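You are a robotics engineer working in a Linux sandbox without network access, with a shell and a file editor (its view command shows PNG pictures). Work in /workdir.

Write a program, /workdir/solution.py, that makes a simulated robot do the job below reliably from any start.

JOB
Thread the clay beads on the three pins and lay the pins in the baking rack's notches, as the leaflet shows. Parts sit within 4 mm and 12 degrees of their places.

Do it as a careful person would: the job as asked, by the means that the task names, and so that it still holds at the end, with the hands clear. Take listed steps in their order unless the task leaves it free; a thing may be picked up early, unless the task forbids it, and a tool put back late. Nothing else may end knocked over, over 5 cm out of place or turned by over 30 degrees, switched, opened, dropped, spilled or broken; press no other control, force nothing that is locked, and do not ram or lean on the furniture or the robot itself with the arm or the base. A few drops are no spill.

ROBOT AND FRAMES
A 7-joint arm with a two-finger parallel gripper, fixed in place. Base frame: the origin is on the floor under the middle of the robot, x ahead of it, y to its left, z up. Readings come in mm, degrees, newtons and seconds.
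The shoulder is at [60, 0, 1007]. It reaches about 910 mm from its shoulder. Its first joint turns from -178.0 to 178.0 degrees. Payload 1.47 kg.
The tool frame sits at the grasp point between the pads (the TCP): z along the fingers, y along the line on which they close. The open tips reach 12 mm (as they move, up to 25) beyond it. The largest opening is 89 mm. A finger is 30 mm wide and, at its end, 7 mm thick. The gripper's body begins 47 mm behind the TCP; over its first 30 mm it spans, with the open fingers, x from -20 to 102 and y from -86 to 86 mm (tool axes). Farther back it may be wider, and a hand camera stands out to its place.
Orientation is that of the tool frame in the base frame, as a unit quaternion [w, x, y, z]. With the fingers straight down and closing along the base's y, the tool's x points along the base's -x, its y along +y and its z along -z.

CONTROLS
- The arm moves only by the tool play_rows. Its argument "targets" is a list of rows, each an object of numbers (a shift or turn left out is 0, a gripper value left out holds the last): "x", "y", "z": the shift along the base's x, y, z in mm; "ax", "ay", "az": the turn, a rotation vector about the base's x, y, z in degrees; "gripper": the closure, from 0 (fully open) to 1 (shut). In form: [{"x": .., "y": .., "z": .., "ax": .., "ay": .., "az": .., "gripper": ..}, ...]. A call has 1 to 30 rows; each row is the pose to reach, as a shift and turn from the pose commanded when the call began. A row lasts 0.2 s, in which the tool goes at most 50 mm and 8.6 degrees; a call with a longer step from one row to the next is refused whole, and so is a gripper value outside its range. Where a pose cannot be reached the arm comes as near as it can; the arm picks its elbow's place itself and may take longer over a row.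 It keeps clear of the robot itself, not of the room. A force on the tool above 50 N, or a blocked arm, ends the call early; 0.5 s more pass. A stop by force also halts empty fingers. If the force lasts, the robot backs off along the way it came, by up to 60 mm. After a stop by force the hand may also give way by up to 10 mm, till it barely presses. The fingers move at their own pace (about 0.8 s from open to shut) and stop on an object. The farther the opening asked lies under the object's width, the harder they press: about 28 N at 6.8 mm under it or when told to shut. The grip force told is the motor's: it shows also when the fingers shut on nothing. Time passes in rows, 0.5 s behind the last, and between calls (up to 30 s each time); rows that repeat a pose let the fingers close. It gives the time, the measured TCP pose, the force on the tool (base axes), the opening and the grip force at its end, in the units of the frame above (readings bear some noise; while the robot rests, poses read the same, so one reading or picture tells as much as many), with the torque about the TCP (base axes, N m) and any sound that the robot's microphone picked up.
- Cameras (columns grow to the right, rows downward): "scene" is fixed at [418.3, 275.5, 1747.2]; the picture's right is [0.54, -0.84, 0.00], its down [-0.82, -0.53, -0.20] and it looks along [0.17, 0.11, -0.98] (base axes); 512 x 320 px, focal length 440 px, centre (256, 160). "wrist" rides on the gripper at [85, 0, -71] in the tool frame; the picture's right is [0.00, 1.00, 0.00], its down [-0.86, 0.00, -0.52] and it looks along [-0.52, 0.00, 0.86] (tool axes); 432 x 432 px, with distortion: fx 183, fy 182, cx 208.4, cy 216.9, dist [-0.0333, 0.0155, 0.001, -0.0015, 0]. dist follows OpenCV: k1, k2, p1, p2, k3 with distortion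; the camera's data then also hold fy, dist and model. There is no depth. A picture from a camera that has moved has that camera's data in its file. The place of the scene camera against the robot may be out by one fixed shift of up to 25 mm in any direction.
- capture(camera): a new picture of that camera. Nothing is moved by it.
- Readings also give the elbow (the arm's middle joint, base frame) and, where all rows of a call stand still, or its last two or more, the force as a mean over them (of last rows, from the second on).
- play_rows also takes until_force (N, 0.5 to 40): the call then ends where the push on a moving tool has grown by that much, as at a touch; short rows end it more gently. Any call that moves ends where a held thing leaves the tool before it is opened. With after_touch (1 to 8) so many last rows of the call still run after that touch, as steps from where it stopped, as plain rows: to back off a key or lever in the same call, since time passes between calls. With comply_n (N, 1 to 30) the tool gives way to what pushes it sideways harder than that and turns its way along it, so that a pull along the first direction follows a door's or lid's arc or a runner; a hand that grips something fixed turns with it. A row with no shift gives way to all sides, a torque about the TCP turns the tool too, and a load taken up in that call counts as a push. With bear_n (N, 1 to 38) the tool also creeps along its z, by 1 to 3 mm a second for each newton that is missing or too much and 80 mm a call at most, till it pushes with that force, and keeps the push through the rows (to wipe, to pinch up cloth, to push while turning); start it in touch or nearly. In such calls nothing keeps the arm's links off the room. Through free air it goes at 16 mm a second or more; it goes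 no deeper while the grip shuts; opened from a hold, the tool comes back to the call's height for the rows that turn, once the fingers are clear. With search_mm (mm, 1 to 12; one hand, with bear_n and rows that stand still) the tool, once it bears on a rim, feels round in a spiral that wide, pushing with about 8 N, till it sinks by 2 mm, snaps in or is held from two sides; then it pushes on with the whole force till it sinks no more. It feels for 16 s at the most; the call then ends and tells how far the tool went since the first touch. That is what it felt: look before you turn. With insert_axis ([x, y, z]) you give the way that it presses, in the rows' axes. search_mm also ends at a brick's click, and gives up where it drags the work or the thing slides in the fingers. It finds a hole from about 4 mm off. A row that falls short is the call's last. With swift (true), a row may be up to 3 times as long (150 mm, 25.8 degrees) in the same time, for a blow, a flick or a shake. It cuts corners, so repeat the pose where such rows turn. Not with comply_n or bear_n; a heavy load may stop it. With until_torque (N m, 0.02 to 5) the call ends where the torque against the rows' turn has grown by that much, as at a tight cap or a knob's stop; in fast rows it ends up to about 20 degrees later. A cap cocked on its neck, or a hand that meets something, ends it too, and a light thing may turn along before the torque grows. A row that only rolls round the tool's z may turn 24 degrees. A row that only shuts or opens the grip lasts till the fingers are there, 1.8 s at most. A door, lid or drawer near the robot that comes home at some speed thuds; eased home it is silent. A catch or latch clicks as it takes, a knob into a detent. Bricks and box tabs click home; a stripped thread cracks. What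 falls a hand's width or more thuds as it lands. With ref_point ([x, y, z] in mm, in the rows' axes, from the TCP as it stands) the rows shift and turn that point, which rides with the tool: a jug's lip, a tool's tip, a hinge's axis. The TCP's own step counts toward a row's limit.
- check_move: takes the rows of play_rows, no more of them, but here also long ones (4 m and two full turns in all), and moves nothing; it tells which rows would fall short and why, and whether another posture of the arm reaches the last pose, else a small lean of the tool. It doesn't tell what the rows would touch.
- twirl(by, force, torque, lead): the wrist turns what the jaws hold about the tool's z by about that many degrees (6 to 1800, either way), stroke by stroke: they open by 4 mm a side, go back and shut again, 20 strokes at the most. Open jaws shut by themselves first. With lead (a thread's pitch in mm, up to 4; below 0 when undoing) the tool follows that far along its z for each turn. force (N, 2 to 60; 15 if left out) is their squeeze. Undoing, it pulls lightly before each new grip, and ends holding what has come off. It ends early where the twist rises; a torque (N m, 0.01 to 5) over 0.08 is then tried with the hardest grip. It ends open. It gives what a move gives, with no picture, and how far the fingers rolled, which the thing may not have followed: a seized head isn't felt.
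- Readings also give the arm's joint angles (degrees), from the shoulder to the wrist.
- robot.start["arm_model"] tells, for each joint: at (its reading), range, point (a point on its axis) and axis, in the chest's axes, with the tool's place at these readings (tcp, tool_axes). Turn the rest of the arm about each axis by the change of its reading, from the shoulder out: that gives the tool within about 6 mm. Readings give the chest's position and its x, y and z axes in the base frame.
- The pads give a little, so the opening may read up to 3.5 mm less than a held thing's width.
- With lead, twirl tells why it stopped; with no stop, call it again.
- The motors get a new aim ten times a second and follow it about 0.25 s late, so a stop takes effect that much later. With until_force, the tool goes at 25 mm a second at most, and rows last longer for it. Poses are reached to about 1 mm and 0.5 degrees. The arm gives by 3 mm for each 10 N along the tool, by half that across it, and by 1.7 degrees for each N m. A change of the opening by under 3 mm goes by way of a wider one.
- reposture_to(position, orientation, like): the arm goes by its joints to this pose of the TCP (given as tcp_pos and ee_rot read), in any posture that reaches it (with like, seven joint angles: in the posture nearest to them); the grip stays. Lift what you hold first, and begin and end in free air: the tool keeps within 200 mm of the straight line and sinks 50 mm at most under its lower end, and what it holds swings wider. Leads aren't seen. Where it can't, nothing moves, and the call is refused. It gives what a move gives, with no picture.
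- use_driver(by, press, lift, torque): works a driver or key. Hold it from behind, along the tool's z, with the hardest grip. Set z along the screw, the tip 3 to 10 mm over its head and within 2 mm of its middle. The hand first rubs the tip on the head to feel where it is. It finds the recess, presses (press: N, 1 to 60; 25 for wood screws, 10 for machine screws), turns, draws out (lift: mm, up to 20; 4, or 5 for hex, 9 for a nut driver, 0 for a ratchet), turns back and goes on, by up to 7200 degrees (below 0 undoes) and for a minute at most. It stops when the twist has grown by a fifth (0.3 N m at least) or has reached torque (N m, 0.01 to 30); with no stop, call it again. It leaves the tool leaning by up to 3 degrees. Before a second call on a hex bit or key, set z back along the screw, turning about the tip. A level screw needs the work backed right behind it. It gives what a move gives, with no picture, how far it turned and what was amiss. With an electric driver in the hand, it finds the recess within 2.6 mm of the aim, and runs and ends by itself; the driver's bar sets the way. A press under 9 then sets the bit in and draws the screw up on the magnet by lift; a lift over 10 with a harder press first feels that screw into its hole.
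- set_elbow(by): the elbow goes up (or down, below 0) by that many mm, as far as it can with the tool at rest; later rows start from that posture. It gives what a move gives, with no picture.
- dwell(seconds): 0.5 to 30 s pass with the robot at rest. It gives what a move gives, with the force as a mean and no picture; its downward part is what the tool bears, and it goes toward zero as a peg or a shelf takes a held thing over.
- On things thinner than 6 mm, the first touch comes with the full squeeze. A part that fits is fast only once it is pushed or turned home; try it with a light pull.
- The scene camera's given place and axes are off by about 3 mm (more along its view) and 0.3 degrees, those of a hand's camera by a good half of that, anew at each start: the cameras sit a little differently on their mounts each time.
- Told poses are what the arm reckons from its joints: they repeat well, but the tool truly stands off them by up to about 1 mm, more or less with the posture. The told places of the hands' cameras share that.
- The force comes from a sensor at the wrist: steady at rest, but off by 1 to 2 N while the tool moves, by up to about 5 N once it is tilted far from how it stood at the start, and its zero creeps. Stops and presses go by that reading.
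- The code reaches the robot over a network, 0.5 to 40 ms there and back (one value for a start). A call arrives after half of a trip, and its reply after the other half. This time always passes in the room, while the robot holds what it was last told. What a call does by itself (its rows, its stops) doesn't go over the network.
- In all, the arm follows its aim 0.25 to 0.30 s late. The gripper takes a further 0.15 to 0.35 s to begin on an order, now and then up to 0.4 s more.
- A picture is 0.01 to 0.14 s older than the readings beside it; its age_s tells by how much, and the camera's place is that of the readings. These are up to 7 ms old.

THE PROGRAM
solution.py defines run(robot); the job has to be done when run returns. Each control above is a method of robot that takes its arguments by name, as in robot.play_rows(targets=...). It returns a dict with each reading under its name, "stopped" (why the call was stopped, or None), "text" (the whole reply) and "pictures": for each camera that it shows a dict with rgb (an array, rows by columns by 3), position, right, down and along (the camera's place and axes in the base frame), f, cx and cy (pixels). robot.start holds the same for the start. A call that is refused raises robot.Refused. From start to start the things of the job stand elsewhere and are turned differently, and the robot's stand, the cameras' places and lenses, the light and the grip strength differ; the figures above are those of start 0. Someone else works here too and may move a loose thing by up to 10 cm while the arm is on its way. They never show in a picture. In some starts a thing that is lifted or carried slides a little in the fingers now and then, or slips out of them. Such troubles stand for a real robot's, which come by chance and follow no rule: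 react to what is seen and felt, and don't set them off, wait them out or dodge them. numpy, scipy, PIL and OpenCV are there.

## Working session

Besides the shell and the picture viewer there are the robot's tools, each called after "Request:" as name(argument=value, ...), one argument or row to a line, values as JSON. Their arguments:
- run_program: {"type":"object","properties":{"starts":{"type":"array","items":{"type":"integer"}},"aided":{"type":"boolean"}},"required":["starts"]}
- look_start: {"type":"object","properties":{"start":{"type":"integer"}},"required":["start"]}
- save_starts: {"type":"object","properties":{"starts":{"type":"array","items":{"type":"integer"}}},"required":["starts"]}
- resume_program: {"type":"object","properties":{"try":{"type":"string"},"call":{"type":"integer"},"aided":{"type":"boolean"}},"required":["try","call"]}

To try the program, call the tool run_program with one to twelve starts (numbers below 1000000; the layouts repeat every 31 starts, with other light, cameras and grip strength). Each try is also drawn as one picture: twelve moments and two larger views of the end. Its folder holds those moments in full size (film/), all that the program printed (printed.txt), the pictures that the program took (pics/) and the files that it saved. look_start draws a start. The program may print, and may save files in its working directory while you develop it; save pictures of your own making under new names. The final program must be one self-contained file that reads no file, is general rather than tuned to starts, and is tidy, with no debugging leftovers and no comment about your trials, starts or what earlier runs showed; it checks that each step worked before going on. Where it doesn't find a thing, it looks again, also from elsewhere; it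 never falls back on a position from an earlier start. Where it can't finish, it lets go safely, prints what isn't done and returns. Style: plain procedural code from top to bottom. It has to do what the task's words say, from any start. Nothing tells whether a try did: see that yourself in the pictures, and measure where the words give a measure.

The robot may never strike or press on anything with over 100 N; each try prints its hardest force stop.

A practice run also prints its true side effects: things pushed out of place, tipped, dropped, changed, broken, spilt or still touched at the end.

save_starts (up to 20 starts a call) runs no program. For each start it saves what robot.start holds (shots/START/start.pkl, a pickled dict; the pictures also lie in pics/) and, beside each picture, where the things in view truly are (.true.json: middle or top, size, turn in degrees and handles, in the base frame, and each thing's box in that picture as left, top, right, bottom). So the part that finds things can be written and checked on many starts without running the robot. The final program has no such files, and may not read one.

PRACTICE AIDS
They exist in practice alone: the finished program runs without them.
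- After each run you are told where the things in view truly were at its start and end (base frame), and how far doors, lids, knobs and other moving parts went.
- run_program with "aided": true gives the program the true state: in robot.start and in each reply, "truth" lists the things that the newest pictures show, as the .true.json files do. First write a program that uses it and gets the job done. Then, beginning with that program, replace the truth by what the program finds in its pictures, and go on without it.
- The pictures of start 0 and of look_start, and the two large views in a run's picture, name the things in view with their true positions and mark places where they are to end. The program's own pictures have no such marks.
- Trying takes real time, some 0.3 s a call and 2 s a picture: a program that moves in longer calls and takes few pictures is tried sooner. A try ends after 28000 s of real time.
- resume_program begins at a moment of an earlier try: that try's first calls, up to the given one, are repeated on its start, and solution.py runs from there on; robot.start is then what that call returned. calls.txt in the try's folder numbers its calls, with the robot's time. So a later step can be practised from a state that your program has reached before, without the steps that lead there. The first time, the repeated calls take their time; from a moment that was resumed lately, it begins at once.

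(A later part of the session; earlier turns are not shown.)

```bash
cd /workdir && ls -la . src dev runs && cat src/a_head.py
```

```text
.:
total 64
drwxr-xr-x  9 agent agent  4096 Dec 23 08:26 .
drwxr-xr-x 22 root  root   4096 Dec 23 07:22 ..
drwxr-xr-x  2 agent agent  4096 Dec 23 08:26 dev
drwxr-xr-x  2 agent agent  4096 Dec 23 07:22 pics
drwxr-xr-x  7 agent agent  4096 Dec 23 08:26 runs
drwxr-xr-x 42 agent agent  4096 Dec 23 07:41 shots
-rw-r--r--  1 agent agent 23335 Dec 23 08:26 solution.py
drwxr-xr-x  2 agent agent  4096 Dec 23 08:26 src
drwxr-xr-x  3 agent agent  4096 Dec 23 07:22 start0
drwxr-xr-x  2 agent agent  4096 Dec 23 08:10 view

dev:
total 60
drwxr-xr-x 2 agent agent 4096 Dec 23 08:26 .
drwxr-xr-x 9 agent agent 4096 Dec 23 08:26 ..
-rw-r--r-- 1 agent agent 9789 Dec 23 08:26 aided.py
-rw-r--r-- 1 agent agent 2588 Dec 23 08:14 base.py
-rw-r--r-- 1 agent agent 1678 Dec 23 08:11 cam.py
-rw-r--r-- 1 agent agent  837 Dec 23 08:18 kin.py
-rw-r--r-- 1 agent agent  642 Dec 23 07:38 montage.py
-rw-r--r-- 1 agent agent  961 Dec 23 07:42 stats.py
-rw-r--r-- 1 agent agent  730 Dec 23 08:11 t1.py
-rw-r--r-- 1 agent agent 1309 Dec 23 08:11 t2.py
-rw-r--r-- 1 agent agent  576 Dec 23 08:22 t3.py
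-rw-r--r-- 1 agent agent  321 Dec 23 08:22 t4.py
-rw-r--r-- 1 agent agent  458 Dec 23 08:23 t5.py

runs:
total 28
drwxr-xr-x 7 agent agent 4096 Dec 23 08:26 .
drwxr-xr-x 9 agent agent 4096 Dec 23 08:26 ..
drwxr-xr-x 3 agent agent 4096 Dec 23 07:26 002_start1
drwxr-xr-x 4 agent agent 4096 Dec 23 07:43 004_start1
drwxr-xr-x 4 agent agent 4096 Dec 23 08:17 005_start32
drwxr-xr-x 4 agent agent 4096 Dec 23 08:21 006_start32
drwxr-xr-x 4 agent agent 4096 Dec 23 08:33 007_start1

src:
total 32
drwxr-xr-x 2 agent agent 4096 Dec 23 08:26 .
drwxr-xr-x 9 agent agent 4096 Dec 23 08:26 ..
-rw-r--r-- 1 agent agent 3230 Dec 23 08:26 a_head.py
-rw-r--r-- 1 agent agent 4232 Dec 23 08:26 b_clear.py
-rw-r--r-- 1 agent agent 5914 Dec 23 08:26 c_move.py
-rw-r--r-- 1 agent agent  170 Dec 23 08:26 z_dev.py
"""Thread nine clay beads on three pins and lay the pins in the baking rack, as the leaflet shows.

Lengths are in mm, angles in degrees. A tool pose is [x, y, z, azimuth, lean, roll]: the fingers
lean from straight down toward the azimuth, the hand camera rides on the side that the azimuth
points to, and the roll turns all that about the azimuth's line. A thing on the table has a
place [x, y, yaw].
"""
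import itertools

import cv2
import numpy as np
from scipy.spatial.transform import Rotation

UP = np.array([0.0, 0.0, 1.0])
TABLE = 740.0
SHOULDER = np.array([60.0, 0.0, 1007.0])
FULL_OPENING = 88.7
FINGER_TIP = 25.0
FINGER_HALF_WIDTH = 15.0
CAMERA_ON_TOOL = np.array([85.0, 0.0, -71.0])

# The leaflet. The rack's x runs from the handles to the tips, its y from the FRONT label back.
LEAFLET = [(50.0, ("orange", "purple", "white")),
           (0.0, ("blue", "yellow", "green")),
           (-50.0, ("red", "white", "red"))]
PIN_TIP_X = 55.0
BEAD_XS = np.array([-19.5, 2.5, 24.5])

# The parts. Heights are over the table.
PIN_LENGTH = 136.0
WIRE_RADIUS = 1.75
STANDING_TIP = 146.0
STANDING_COLLAR = 59.0
LYING_AXIS = 34.0
HOLE_YS = (-50.0, 0.0, 50.0)
BEAD_LENGTH = 20.0
MAT_HALF = np.array([155.0, 250.0])

# What the program knows: the arm's state and the things on the table.
arm = {}
world = {}


class GiveUp(Exception):
    """The job cannot be finished."""


# ---------------------------------------------------------------- geometry

def wrap(angle):
    return (angle + 180.0) % 360.0 - 180.0


def heading(azimuth):
    return np.array([np.cos(np.radians(azimuth)), np.sin(np.radians(azimuth)), 0.0])


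def azimuth_of(vector):
    return float(np.degrees(np.arctan2(vector[1], vector[0])))


def outward(point):
    """The azimuth from the shoulder to a point."""
    return azimuth_of(np.asarray(point)[:2] - SHOULDER[:2])


def axes_of(place):
    return np.column_stack([heading(place[2]), heading(place[2] + 90.0), UP])


def from_place(place, points):
    return np.asarray(points, float) @ axes_of(place).T + [place[0], place[1], TABLE]


def to_place(place, points):
    return (np.asarray(points, float) - [place[0], place[1], TABLE]) @ axes_of(place)


def tool_axes(pose):
    turn = Rotation.from_euler("ZXY", [pose[3], pose[5], -pose[4]], degrees=True)
    return turn.as_matrix() * [1.0, -1.0, -1.0]


def tool_pose(point, on_tool, azimuth, lean, roll=0.0):
    """The pose that brings a point of the tool to a point of the room."""
    pose = np.array([0.0, 0.0, 0.0, azimuth, lean, roll])
    pose[:3] = point - tool_axes(pose) @ on_tool
    return pose


def shifted(pose, shift):
    return pose + np.r_[shift, 0.0, 0.0, 0.0]


def raised(pose, height):
    return shifted(pose, UP * height)


def steps_between(start, goal, step, turn):
    """Poses from start (left out) to goal, at most step and turn apart."""
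    change = goal - start
    count = int(max(1, np.ceil(np.linalg.norm(change[:3]) / step),
                    np.ceil((np.linalg.norm(change[3:5]) + abs(change[5])) / turn)))
    return [start + change * (k + 1) / count for k in range(count)]


def steps_along(path, step, turn):
    return [pose for a, b in zip(path, path[1:]) for pose in steps_between(a, b, step, turn)]
```

```bash
cd /workdir && cat src/b_clear.py src/c_move.py src/z_dev.py
```

```text
# ---------------------------------------------------------------- room to move

def balls(start, end, radius, count):
    return [(*point, radius) for point in np.linspace(start, end, count)]


def hand_balls(opening):
    """The fingers, the hand, its camera and the wrist as balls in the tool frame."""
    half = opening / 2.0
    hand = []
    for side, x in itertools.product((-1, 1), (-11.5, -4.0, 4.0, 11.5)):
        hand += balls((x, side * (half + 3.5), 21.5), (x, side * (half + 5.0), 0.0), 4.0, 4)
    for side, x in itertools.product((-1, 1), (-8.0, 8.0)):
        hand += balls((x, side * (half + 8), -8), (x, side * (half + 12), -35), 10.0, 3)
        hand += balls((x, side * (half + 22), -45), (x, side * (52 + half / 2), -75), 11.0, 3)
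    hand += balls((0, -38, -66), (0, 38, -66), 22.0, 5)
    hand += balls((0, -28, -95), (0, 28, -95), 30.0, 3)
    hand += balls((0, -18, -130), (0, 18, -130), 38.0, 2)
    hand += balls((-38, 0, -108), (-38, 0, -135), 23.0, 2)
    hand += balls((45, 0, -122), (75, 0, -98), 12.0, 3) + [(93.0, 0.0, -82.0, 24.0)]
    hand += balls((0, 0, -165), (0, 0, -250), 42.0, 3)
    hand += [(*(76.0 * heading(a) - 247.0 * UP), 46.0) for a in range(0, 360, 45)]
    return np.array(hand)


def box(place, low, high, tilt=0.0):
    """A box, given by two corners in a place's frame, tilted about that frame's y."""
    axes = axes_of(place) @ Rotation.from_euler("y", tilt, degrees=True).as_matrix()
    low, high = np.array(low, float), np.array(high, float)
    return from_place(place, [0, 0, 0]) + axes @ (low + high) / 2.0, axes, (high - low) / 2.0


def obstacles(but=()):
    """Boxes round all that the hand must not touch, but for the things named."""
    mat, rack, block = world["mat"], world.get("rack"), world.get("block")
    leaflet_foot = [*from_place(mat, [MAT_HALF[0] - 8.0, 0, 0])[:2], mat[2]]
    boxes = [box(mat, (-2000, -900, -800), (2000, -348, 2000)),
             box(mat, (370, -900, -800), (900, 2000, 2000)),
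             box(leaflet_foot, (0, -230, -20), (200, 900, 315), tilt=30.0),
             box(mat, (-150, 315, 0), (150, 800, 42))]
    if rack is not None and "rack" not in but:
        boxes += [box(rack, (-50, -85, 0), (50, 85, 6)), box(rack, (-40, -75, 0), (40, 75, 46))]
        boxes += [box(rack, (-82, y - 6, 28), (57, y + 6, 40)) for y in world["laid"]]
    if block is not None:
        boxes.append(box(block, (-30, -75, 0), (30, 75, 28)))
        for y, beads in world["standing"].items():
            if y not in but:
                top = STANDING_COLLAR + BEAD_LENGTH * len(beads)
                boxes.append(box(block, (-2, y - 2, 0), (2, y + 2, STANDING_TIP)))
                boxes.append(box(block, (-8, y - 8, 0), (8, y + 8, top)))
    for bead in world["beads"]:
        if not any(bead is other for other in but):
            place = [*bead["centre"][:2], 0.0]
            boxes.append(box(place, (-9, -9, 0), (9, 9, bead["centre"][2] + 10.0 - TABLE)))
    return boxes


def clearance(poses, shape, boxes):
    """The least gap between a shape of balls, carried through poses, and the boxes or the table."""
    points = np.array([shape[:, :3] @ tool_axes(pose).T + pose[:3] for pose in poses])
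    radii = shape[:, 3]
    gap = (points[..., 2] - TABLE - radii)[:, radii > 10.5].min()
    for middle, axes, half in boxes:
        outside = np.abs((points - middle) @ axes) - half
        distance = np.linalg.norm(np.maximum(outside, 0.0), axis=-1) + np.minimum(outside.max(-1), 0)
        gap = min(gap, (distance - radii).min())
    return gap


def spare_reach(pose):
    """How much farther the arm could stretch at this pose."""
    along = tool_axes(pose)[:, 2]
    back = pose[:3] - 247.0 * along - SHOULDER
    depth = back @ along
    return 649.0 - np.hypot(depth, np.linalg.norm(back - depth * along) - 76.0)


def roomy(options, room, wanted):
    """The options with the room wanted, in their order, then the tighter ones, the best first."""
    tight = []
    for option in options:
        gap = room(option)
        if gap >= wanted:
            yield option
        elif gap > 0.0:
            tight.append((gap, option))
    for _, option in sorted(tight, key=lambda entry: -entry[0]):
        yield option


# ---------------------------------------------------------------- moving

def measured():
    """The tool's position and axes as last read."""
    w, x, y, z = arm["reading"]["ee_rot"]
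    return np.array(arm["reading"]["tcp_pos"]), Rotation.from_quat([x, y, z, w]).as_matrix()


def measured_pose(near_azimuth):
    position, axes = measured()
    turn = Rotation.from_matrix(axes * [1.0, -1.0, -1.0])
    azimuth, roll, lean = turn.as_euler("ZXY", degrees=True)
    return np.r_[position, near_azimuth + wrap(azimuth - near_azimuth), -lean, roll]


def rows_for(poses):
    """Rows that take the tool from the commanded pose through these poses."""
    start = arm["pose"]
    rows = []
    for pose in poses:
        turn = Rotation.from_matrix(tool_axes(pose) @ tool_axes(start).T).as_rotvec(degrees=True)
        rows.append(dict(zip(("x", "y", "z", "ax", "ay", "az"),
                             map(float, np.r_[pose[:3] - start[:3], turn]))))
    return rows


def move(robot, path, step=40.0, turn=7.5, touch=None):
    """Go through the poses of a path. Tells whether the tool got to the end unhindered."""
    poses = steps_along([arm["pose"], *path], step, turn)
    while poses:
        count = 20 if len(poses) > 23 else len(poses)
        part, poses = poses[:count], poses[count:]
        guard = {} if touch is None else {"until_force": touch}
        arm["reading"] = robot.play_rows(targets=rows_for(part), **guard)
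        now = measured_pose(part[-1][3])
        miss = now - part[-1]
        log("move", part[-1], miss, arm["reading"]["stopped"], arm["reading"]["joint angles"], arm["reading"]["contact_force"], arm["reading"]["width"])  # DEV
        if arm["reading"]["stopped"] or np.linalg.norm(miss[:3]) > 6.0 or np.abs(miss[3:]).max() > 3.0:
            arm["pose"] = now
            return False
        arm["pose"] = part[-1] + 0.25 * miss
    return True


def set_opening(robot, opening):
    """Move the fingers, and tell the opening at which they came to rest."""
    closure = float(np.clip(1.0 - opening / FULL_OPENING, 0.0, 1.0))
    arm["reading"] = robot.play_rows(targets=[{"gripper": closure}])
    log("grip", opening, arm["reading"]["width"], arm["reading"]["gripper_force"], arm["reading"]["contact_force"])  # DEV
    return arm["reading"]["width"]


def can_follow(robot, path):
    """Whether the arm, from the posture it has, gets through a path without falling short."""
    for step, turn in ((60.0, 15.0), (150.0, 30.0), (400.0, 60.0)):
        poses = steps_along([arm["pose"], *path], step, turn)
        if len(poses) <= 30:
            break
    try:
        verdict = robot.check_move(targets=rows_for(poses))
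    except robot.Refused as refusal:
        log("check refused", refusal)  # DEV
        return False
    log("check", verdict["text"])  # DEV
    return str(verdict.get("would fall short", "no")).startswith("no")


def route(start, goal, shape, boxes):
    """A clear path from start to goal that the arm can reach: straight if it can be, else over the top."""
    def over(pose, height):
        via = raised(pose, max(0.0, height - pose[2]))
        while spare_reach(via) < 12.0 and np.linalg.norm(via[:2] - SHOULDER[:2]) > 350.0:
            via = shifted(via, -10.0 * heading(outward(via)))
        return via

    def room(path):
        poses = steps_along([start, *path], 12.0, 5.0)
        if min(spare_reach(pose) for pose in poses) < 2.0:
            return -1.0
        gone = [min(np.linalg.norm(pose[:3] - end[:3]) for end in (start, goal)) for pose in poses]
        far = [pose for pose, length in zip(poses, gone) if length > 45.0]
        near = [pose for pose, length in zip(poses, gone) if length <= 45.0]
        near_gap = clearance(near, shape, boxes) - min(end_gap - 2.0, 18.0) + 18.0
        return min(near_gap, clearance(far, shape, boxes)) if far else near_gap

    end_gap = clearance([start, goal], shape, boxes)
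    paths = [[goal]]
    for height in TABLE + np.array([100.0, 150.0, 215.0, 270.0, 320.0]):
        paths += [[over(goal, height), goal], [over(start, height), goal],
                  [over(start, height), over(goal, height), goal]]
    return next(roomy(paths, room, 18.0), None)


def rest_pose():
    """A pose in free air, in front of the mat, from which the hand camera sees the whole mat."""
    azimuth = outward(world["mat"])
    return np.r_[SHOULDER[:2] + 400.0 * heading(azimuth)[:2], TABLE + 300.0, azimuth, 35.0, 0.0]


def take_rest_posture(robot):
    """From the rest position, go by the joints to the rest pose with the elbow up and the wrist unwound."""
    pose = rest_pose()
    x, y, z, w = Rotation.from_matrix(tool_axes(pose)).as_quat()
    try:
        arm["reading"] = robot.reposture_to(
            position=[float(v) for v in pose[:3]], orientation=[float(v) for v in (w, x, y, z)],
            like=[float(pose[3]), -25.0, 0.0, 140.0, 0.0, 30.0, 0.0])
    except robot.Refused as refusal:
        log("reposture refused", refusal)  # DEV
        return move(robot, [pose])
    arm["pose"] = measured_pose(pose[3])
    log("reposture", arm["pose"], arm["reading"]["stopped"], arm["reading"]["joint angles"])  # DEV
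    return True


def travel(robot, goal, then=()):
    """Take the hand to a pose from which it can go on through the poses in then. Tells whether it is there."""
    shape, boxes = hand_balls(arm["reading"]["width"]), obstacles()
    path = route(arm["pose"], goal, shape, boxes)
    if path is not None and can_follow(robot, [*path, *then]):
        return move(robot, path)
    if not arm.get("rested"):
        back = route(arm["pose"], rest_pose(), shape, boxes)
        if back is None:
            return False
        move(robot, back)
        take_rest_posture(robot)
        path = route(arm["pose"], goal, shape, boxes)
        if path is not None and can_follow(robot, [*path, *then]):
            return move(robot, path)
    return False


def log(*a):
    print('%.0f'%arm['reading']['time_s'],*[np.round(x,1).tolist() if isinstance(x,np.ndarray) else (round(x,2) if isinstance(x,float) else x) for x in a])
```

```bash
cd /workdir && cat dev/aided.py dev/cam.py dev/montage.py
```

```text
import pickle
SHOTS=[]
def snap(robot,label):
    r=robot.capture(camera='wrist'); p=dict(r['pictures']['wrist'])
    p['label']=label; p['truth']=r['truth']; p['tcp']=measured(); p['width']=arm['reading']['width']
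    p['png']=cv2.imencode('.png',p.pop('rgb'))[1]; p['world']=pickle.loads(pickle.dumps(world)); SHOTS.append(p)
    return r['truth']
def T(tr,name,near=None):
    c=[t for t in tr if name in t['name']]
    if near is not None: c.sort(key=lambda t:np.linalg.norm(np.array(t['centre'])-near))
    return c[0] if c else None
def inhand(tr,name,what):
    p,R=measured(); t=T(tr,name,p)
    if t: log('HELD',what,R.T@(np.array(t['centre'])-p),t['tilt'],t['centre'],arm['reading']['width'])
    else: log('HELD',what,'unseen',arm['reading']['width'])
def cam_pose(point,az,lean=31.0): return tool_pose(np.asarray(point,float),CAMERA_ON_TOOL,az,lean)
def bead_hold(lean):
    a=8.0/(np.cos(np.radians(lean))+np.sin(np.radians(lean)))
    return np.array([a-15,0,25-a])
def update(tr):
    t=T(tr,'rack')
    if t:
        n=[*t['centre'][:2],t['yaw']]
        if 'rack' in world and np.abs(np.array(n)-world['rack']).max()>3: log('MOVED rack',world['rack'],n)
        world['rack']=np.array(n)
    t=T(tr,'block')
    if t:
        n=[*t['centre'][:2],t['yaw']]
        if 'block' in world and np.abs(np.array(n)-world['block']).max()>3: log('MOVED block',world['block'],n)
        world['block']=np.array(n)
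def run(robot):
    try: job(robot)
    finally: pickle.dump(SHOTS,open('shots.pkl','wb'))
def job(robot):
    arm['reading']=robot.start; arm['pose']=measured_pose(180.)
    tr=robot.start['truth']; pins=np.array([t['centre'] for t in tr if 'pin' in t['name']]).mean(0)
    world.update(mat=np.array([650,pins[1]-200,0.]) if pins[1]<400 else np.array([570,455,45.]),laid=[],beads=[],standing={y:[] for y in HOLE_YS})
    rest=rest_pose(); move(robot,[np.r_[rest[:3],arm['pose'][3:]]]); take_rest_posture(robot)
    tr=snap(robot,'rest'); update(tr)
    t=T(tr,'leaflet')
    if t and pins[1]<400: world['mat']=np.array([t['centre'][0]-252,t['centre'][1]-15,0.])
    log('mat',world['mat'],t)
    seen={}
    for y in (150,0,-170):
        c=from_place(world['mat'],[-110,y,300]); travel(robot,cam_pose(c,outward(c),35)); tr=snap(robot,'survey'); update(tr)
        for t in tr:
            if 'clay bead' in t['name']: seen[tuple(t['centre'])]=t
    world['beads']=[dict(colour=t['name'].split()[0],centre=np.array(t['centre'])) for t in seen.values()]
    log('beads',len(world['beads']))
    set_opening(robot,38)
    for notch,colours in LEAFLET:
        hole=min(world['standing'],key=lambda y:np.linalg.norm(from_place(world['block'],[0,y,0])[:2]-SHOULDER[:2]))
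        for colour in colours:
            bead=[b for b in world['beads'] if b['colour']==colour][0]
            for attempt in range(3):
                c=bead['centre']; shape=hand_balls(38); boxes=obstacles([bead])
                opts=sorted(itertools.product(range(-100,101,10),(45,50,40,55,35,60,30)),key=lambda o:abs(o[0])+4*abs(o[1]-45))
                opts=[tool_pose(c,bead_hold(l),outward(c)+a,l) for a,l in opts]
                room=lambda g:min(clearance([raised(g,h) for h in (0,12,25,45,70)],shape,boxes),spare_reach(g)-5,spare_reach(raised(g,70))-5)
                for g in roomy(opts,room,8):
                    if travel(robot,raised(g,60),[g]): break
                else: log('NO GRASP'); return
                log('grasp',colour,g,room(g))
                tr=snap(robot,'hover '+colour); update(tr); t=T(tr,colour+' clay bead',c)
                if t is None or np.linalg.norm(t['centre']-c)>3:
                    log('MOVED bead',c,t)
                    if t is None: travel(robot,rest_pose()); t=T(snap(robot,'rest'),colour+' clay bead',c)
                    bead['centre']=np.array(t['centre']); continue
                move(robot,[raised(g,25)]); move(robot,[g],step=5,touch=5)
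                tr=snap(robot,'at '+colour);  t=T(tr,colour+' clay bead',c)
                if t is None or np.linalg.norm(t['centre']-c)>3: log('MOVED late',c,t)
                break
            set_opening(robot,0); world['beads']=[b for b in world['beads'] if b is not bead]
            move(robot,[raised(g,60)]); inhand(snap(robot,'lifted '+colour),colour+' clay bead','lifted')
            lean=g[4]; hold=bead_hold(lean); n=len(world['standing'][hole])
            tip=from_place(world['block'],[0,hole,STANDING_TIP]); boxes=obstacles([hole]); shape=hand_balls(36)
            depth=STANDING_TIP-STANDING_COLLAR-20*n-10-5
            opts=[tool_pose(tip,hold,outward(tip)+a,lean) for a in sorted(range(-100,101,10),key=abs)]
            room=lambda g:min(clearance([raised(g,h) for h in np.linspace(-depth,30,6)],shape,boxes),spare_reach(raised(g,30))-5)
            for g in roomy(opts,room,8):
                views=[shifted(g,UP*30+50*heading(g[3]+a)) for a in (140,-140)]
                if travel(robot,views[0],[views[1],raised(g,20),raised(g,-depth)]): break
            else: log('NO THREAD'); return
            tr=snap(robot,'side '+colour); inhand(tr,colour+' clay bead','side'); update(tr)
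            move(robot,[views[1]]); tr=snap(robot,'side '+colour)
            if arm['reading']['width']<15: log('LOST'); travel(robot,rest_pose()); log([t for t in snap(robot,'rest') if colour in t['name']]); return
            p,R=measured(); t=T(tr,colour+' clay bead',p); h=R.T@(np.array(t['centre'])-p); h[1]=0
            if np.linalg.norm(h-hold)>2: hold=h
            tip=np.array(T(tr,'baking pin',tip)['centre'])+UP*68
            g=tool_pose(tip,hold,g[3],lean)
            move(robot,[raised(g,30),raised(g,16)]); tr=snap(robot,'above '+colour); inhand(tr,colour+' clay bead','above')
            ok=move(robot,[raised(g,-depth)],step=5,touch=4); log('THREAD',ok,arm['pose'][2]-g[2])
            set_opening(robot,38); world['standing'][hole].append(colour)
            move(robot,[raised(g,30),views[0]]); tr=snap(robot,'threaded '+colour); log('ON',T(tr,colour+' clay bead',tip))
        rack=world['rack']; c=from_place(rack,[0,-20,190]); travel(robot,cam_pose(c,outward(c),35)); update(snap(robot,'rack')); rack=world['rack']
        tip=from_place(world['block'],[0,hole,STANDING_TIP]); boxes=obstacles([hole]); G=np.array([-15.,0,19]); cover=13
        done=False
        for lean,a,roll,wind in sorted(itertools.product((80,90,70),range(-60,61,15),(0,15,-15,30,-30),(0,1)),key=lambda o:abs(o[0]-80)*2+abs(o[1])+abs(o[2])+40*o[3]):
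            g=tool_pose(tip-UP*cover,G,outward(tip)+a,lean); pre=shifted(g,UP*25-45*heading(g[3]))
            seat=from_place(rack,[PIN_TIP_X+1.5-cover,notch,LYING_AXIS]); rel=wrap(rack[2]-outward(seat))
            if wind:
                if abs(rel)<150: continue
                rel-=360*np.sign(rel)
            lay=tool_pose(seat,G,outward(seat)+rel,lean-90,roll)
            if min(spare_reach(g),spare_reach(raised(g,60)),spare_reach(raised(lay,40)))<8: continue
            shape=hand_balls(20)
            if clearance(steps_between(pre,g,10,5),shape,boxes)<6 or clearance([lay,raised(lay,20),raised(lay,45)],shape,obstacles([hole,'rack']))<5: continue
            d=tool_axes(g).T@UP; full=np.vstack([hand_balls(4),balls(G-d*118,G-d*20,10.,10)])
            up=shifted(g,UP*75-20*heading(g[3])); mid=np.r_[SHOULDER[:2]+520*heading(outward(tip))[:2],TABLE+225,g[3],lean-80,0]
            mid2=mid.copy(); mid2[3]=lay[3]
            p2=route(mid2,raised(lay,45),full,boxes)
            if p2 is None: continue
            carry=[raised(g,30),up,mid,mid2,*p2]
            log('try lay',lean,a,roll,wind,clearance(steps_along(carry,12,5),full,boxes))
            if travel(robot,pre,[g,*carry,lay]): done=True; break
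        if not done: log('NO LAY'); return
        set_opening(robot,20); snap(robot,'prepin'); move(robot,[g],step=5,touch=4); snap(robot,'atpin'); set_opening(robot,0)
        del world['standing'][hole]
        move(robot,carry[:1],step=10); inhand(snap(robot,'pinlift'),'baking pin','lift')
        move(robot,carry[1:],step=25,turn=6); tr=snap(robot,'pinover'); inhand(tr,'baking pin','over'); update(tr)
        if arm['reading']['width']<2: log('LOST PIN'); travel(robot,rest_pose()); log([t for t in snap(robot,'rest')]); return
        move(robot,[raised(lay,20)],step=15); ok=move(robot,[raised(lay,1)],step=4,touch=4); log('LAY',ok,arm['pose'][2]-lay[2]); snap(robot,'pindown')
        set_opening(robot,20); move(robot,[raised(lay,45)],step=15); world['laid'].append(notch); set_opening(robot,32)
        c=from_place(rack,[0,notch,170])-30*heading(outward(rack)); travel(robot,cam_pose(c,outward(c),35)); tr=snap(robot,'laid')
        def report(tr):
            for t in tr:
                q=to_place(world['rack'],t['centre'])
                if abs(q[1]-notch)<15 and abs(q[0])<45 and 'rack' not in t['name']: log('LAID',t['name'],q)
        report(tr)
        c=from_place(rack,[9.5,notch,33]); shape=hand_balls(30); boxes=obstacles(['rack']); H=np.array([0,0,19.])
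        opts=[tool_pose(c,H,outward(c)+wrap(rack[2]+f-outward(c)),0,r) for r in (0,10,-10,20,-20) for f in sorted((0,180),key=lambda f:abs(wrap(rack[2]+f-outward(c))))]
        room=lambda g:min(clearance([g,raised(g,20),raised(g,40)],shape,boxes),spare_reach(raised(g,35))-5)
        for g in roomy(opts,room,5):
            if travel(robot,raised(g,35),[g]): break
        else: log('NO SPREAD'); return
        move(robot,[g],step=5,touch=4); set_opening(robot,17); move(robot,[shifted(g,3.5*heading(rack[2]))],step=1,touch=5); set_opening(robot,30); move(robot,[raised(g,35)],step=15)
        c=from_place(rack,[0,notch,170])-30*heading(outward(rack)); travel(robot,cam_pose(c,outward(c),35)); report(snap(robot,'spread'))
        set_opening(robot,38)
    travel(robot,rest_pose()); snap(robot,'end'); log('DONE')
import numpy as np, cv2, json
def load(f):
    c=json.load(open(f.replace('.png','.json')))
    c['rgb']=cv2.imread(f)[:,:,::-1].copy()
    for k in ('position','right','down','along'): c[k]=np.array(c[k],float)
    return c
def project(c,P):
    d=np.asarray(P,float)-c['position']
    z=d@c['along']; x=d@c['right']/z; y=d@c['down']/z
    if c.get('dist') is not None:
        k1,k2,p1,p2,k3=c['dist']; r2=x*x+y*y; g=1+k1*r2+k2*r2*r2+k3*r2**3
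        x,y=x*g+2*p1*x*y+p2*(r2+2*x*x), y*g+p1*(r2+2*y*y)+2*p2*x*y
    return np.stack([c['cx']+c['f']*x,c['cy']+c.get('fy',c['f'])*y],-1)
def ray(c,uv):
    K=np.array([[c['f'],0,c['cx']],[0,c.get('fy',c['f']),c['cy']],[0,0,1.]])
    n=cv2.undistortPointsIter(np.array(uv,float).reshape(-1,1,2),K,np.array(c.get('dist',[0]*5),float),None,None,(3,30,1e-9)).reshape(-1,2)
    d=n[:,:1]*c['right']+n[:,1:]*c['down']+c['along']
    return d/np.linalg.norm(d,axis=1,keepdims=True)
def rect(c,o,u,v,ur,vr,s,grid=10,gain=1.5):
    U,V=np.meshgrid(np.arange(ur[0],ur[1],1/s),np.arange(vr[1],vr[0],-1/s))
    uv=project(c,np.asarray(o)+U[...,None]*np.asarray(u)+V[...,None]*np.asarray(v)).astype(np.float32)
    im=cv2.remap(c['rgb'][:,:,::-1],uv[...,0],uv[...,1],cv2.INTER_CUBIC)
    im=np.clip(im*float(gain),0,255).astype(np.uint8).copy()
    if grid:
        for a in np.arange(np.ceil(ur[0]/grid)*grid,ur[1],grid):
            x=int(round((a-ur[0])*s)); im[::4,x]=(0,255,255); cv2.putText(im,'%d'%a,(x+1,10),0,.35,(0,255,255))
        for a in np.arange(np.ceil(vr[0]/grid)*grid,vr[1],grid):
            y=min(im.shape[0]-1,int(round((vr[1]-a)*s))); im[y,::4]=(0,255,255); cv2.putText(im,'%d'%a,(1,y-1),0,.35,(0,255,255))
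    return im
import sys, cv2, numpy as np
def montage(ims, cols):
    h=max(i.shape[0] for i in ims); w=max(i.shape[1] for i in ims)
    rows=(len(ims)+cols-1)//cols
    M=np.zeros((rows*h,cols*w,3),np.uint8)
    for k,i in enumerate(ims):
        M[k//cols*h:k//cols*h+i.shape[0],k%cols*w:k%cols*w+i.shape[1]]=i
    return M
if __name__=='__main__':
    out=sys.argv[1]; cols=int(sys.argv[2]); sc=float(sys.argv[3])
    ims=[]
    for f in sys.argv[4:]:
        i=cv2.imread(f); i=cv2.resize(i,None,fx=sc,fy=sc,interpolation=cv2.INTER_CUBIC)
        cv2.putText(i,f[-32:],(3,12),0,0.4,(0,255,255),1); ims.append(i)
    cv2.imwrite(out,montage(ims,cols))
```

```bash
cd /workdir && grep -n -E "MOVED|THREAD|LAY|LAID|grasp|HELD|NO |LOST|DONE|reposture" runs/007_start1/printed.txt | cut -c1-220 | head -150
```

```text
2:6 reposture [407.5, -197.0, 1040.4, -29.6, 34.8, -0.1] None [-28.4, -40.1, -1.1, 153.6, -1.7, 31.7, 1.4]
14:14 grasp orange [661.6, -503.5, 770.3, -39.9, 45.0, 0.0] 44.77
19:20 HELD lifted [-8.7, 0.2, 19.1] 0 [667.0, -508.0, 810.0] 20.0
22:23 HELD side [-8.4, 0.4, 19.0] 0 [589.0, -103.0, 916.0] 20.0
25:26 HELD above [-8.3, 0.4, 19.1] 0 [618.0, -144.0, 903.0] 20.0
27:31 THREAD True -72.05
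33:37 grasp purple [605.3, -398.8, 770.3, -36.2, 45.0, 0.0] 18.98
38:43 HELD lifted [-8.6, 0.1, 19.5] 0 [611.0, -403.0, 810.0] 20.4
41:45 HELD side [-10.3, 0.2, 18.1] 2 [585.0, -103.0, 913.0] 19.6
44:48 HELD above [-9.7, 0.1, 18.6] 2 [615.0, -144.0, 900.0] 19.6
46:49 THREAD False 9.62
52:54 grasp white [670.1, -380.6, 770.3, -11.8, 45.0, 0.0] 11.16
57:61 HELD lifted [-8.6, -0.1, 18.6] 0 [677.0, -381.0, 810.0] 20.4
60:64 HELD side [-9.3, -0.0, 18.7] 0 [588.0, -103.0, 916.0] 20.4
63:67 HELD above [-8.8, 0.2, 19.3] 0 [617.0, -145.0, 901.0] 20.4
65:71 THREAD True -32.05
78:84 HELD lift [-69.8, -0.2, 27.6] 0 [617.0, -143.0, 848.0] 4.0
82:95 HELD over [-69.6, 0.3, 28.2] 90 [670.0, -264.0, 819.0] 4.0
85:97 LAY True 1.05
91:104 LAID baking pin [-11.2, 50.0, 34.0]
92:104 LAID white clay bead [-0.1, 50.4, 33.0]
93:104 LAID orange clay bead [-20.2, 49.9, 33.0]
103:117 LAID baking pin [-11.2, 50.0, 34.0]
104:117 LAID white clay bead [3.0, 49.7, 33.0]
105:117 LAID orange clay bead [-20.2, 49.9, 33.0]
109:121 grasp blue [412.1, -542.1, 770.3, -57.0, 45.0, 0.0] 45.45
114:126 HELD lifted [-9.1, -0.1, 19.6] 0 [416.0, -548.0, 810.0] 20.0
117:130 HELD side [-9.6, -0.1, 19.1] 0 [636.0, -96.0, 916.0] 19.6
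120:133 HELD above [-10.2, 0.3, 19.3] 0 [666.0, -135.0, 901.0] 19.6
122:137 THREAD True -72.0
128:143 grasp yellow [515.0, -450.0, 770.3, -44.7, 45.0, 0.0] 19.62
133:149 HELD lifted [-9.6, -0.2, 18.7] 0 [519.0, -454.0, 810.0] 20.0
136:152 HELD side [-9.8, 0.3, 19.8] 0 [636.0, -96.0, 916.0] 20.0
139:154 HELD above [-9.8, -0.1, 19.0] 0 [667.0, -135.0, 902.0] 19.6
141:157 THREAD True -51.87
147:163 grasp green [737.7, -332.9, 770.3, -26.2, 45.0, 0.0] 9.62
152:168 HELD lifted [-9.0, 0.2, 19.7] 0 [744.0, -336.0, 809.0] 19.6
155:171 HELD side [-8.3, 0.4, 20.1] 0 [637.0, -96.0, 916.0] 19.6
158:173 HELD above [-8.5, 0.2, 20.1] 0 [668.0, -135.0, 902.0] 19.6
160:176 THREAD True -32.2
173:191 HELD lift [-68.6, 0.4, 27.6] 0 [666.0, -135.0, 849.0] 3.6
176:201 HELD over [-68.7, 0.4, 28.4] 89 [619.0, -258.0, 818.0] 3.6
179:203 LAY True 1.05
185:210 LAID baking pin [-11.2, 0.6, 34.0]
186:210 LAID blue clay bead [-20.2, 0.5, 33.0]
187:210 LAID yellow clay bead [-0.1, 1.0, 33.0]
188:210 LAID green clay bead [20.1, 0.5, 33.0]
198:224 LAID baking pin [-10.2, 0.8, 34.0]
199:224 LAID blue clay bead [-19.2, 0.7, 33.0]
200:224 LAID yellow clay bead [4.0, 0.5, 33.0]
201:224 LAID green clay bead [24.2, -0.1, 33.0]
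205:227 grasp red [486.2, -297.9, 770.3, -35.0, 45.0, 0.0] 16.6
210:232 HELD lifted [-9.0, 0.0, 19.5] 0 [492.0, -302.0, 810.0] 20.0
213:235 HELD side [-9.0, 0.6, 19.9] 0 [685.0, -88.0, 915.0] 20.4
216:238 HELD above [-9.2, 0.2, 19.5] 0 [716.0, -126.0, 902.0] 20.4
218:243 THREAD True -71.95
224:248 grasp white [494.7, -382.3, 770.3, -41.3, 45.0, 0.0] 43.86
229:253 HELD lifted [-9.6, 0.1, 18.7] 0 [499.0, -386.0, 810.0] 19.6
232:256 HELD side [-10.1, 0.5, 19.0] 0 [684.0, -89.0, 916.0] 19.6
235:259 HELD above [-9.9, 0.1, 19.1] 0 [715.0, -127.0, 902.0] 19.6
237:263 THREAD True -52.25
243:269 grasp red [372.9, -304.1, 770.3, -44.2, 45.0, 0.0] 45.45
248:274 HELD lifted [-9.4, -0.2, 19.0] 0 [378.0, -308.0, 810.0] 20.0
251:277 HELD side [-9.4, -0.5, 17.8] 1 [684.0, -87.0, 917.0] 19.6
254:280 HELD above [-9.1, -0.1, 17.9] 2 [715.0, -124.0, 904.0] 19.6
256:283 THREAD True -32.15
269:296 HELD lift [-68.8, 0.5, 28.6] 0 [716.0, -127.0, 848.0] 3.6
272:307 HELD over [-68.3, -0.3, 28.3] 90 [573.0, -248.0, 819.0] 3.6
275:309 LAY True 1.02
281:316 LAID red clay bead [-20.5, -49.8, 33.0]
282:316 LAID red clay bead [20.0, -49.5, 33.0]
283:316 LAID baking pin [-11.3, -50.4, 34.0]
284:316 LAID white clay bead [-0.2, -49.6, 33.0]
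294:329 LAID red clay bead [-19.5, -49.7, 33.0]
295:329 LAID red clay bead [23.1, -50.0, 33.0]
296:329 LAID baking pin [-10.3, -50.2, 34.0]
297:329 LAID white clay bead [2.9, -50.2, 33.0]
301:333 DONE
```

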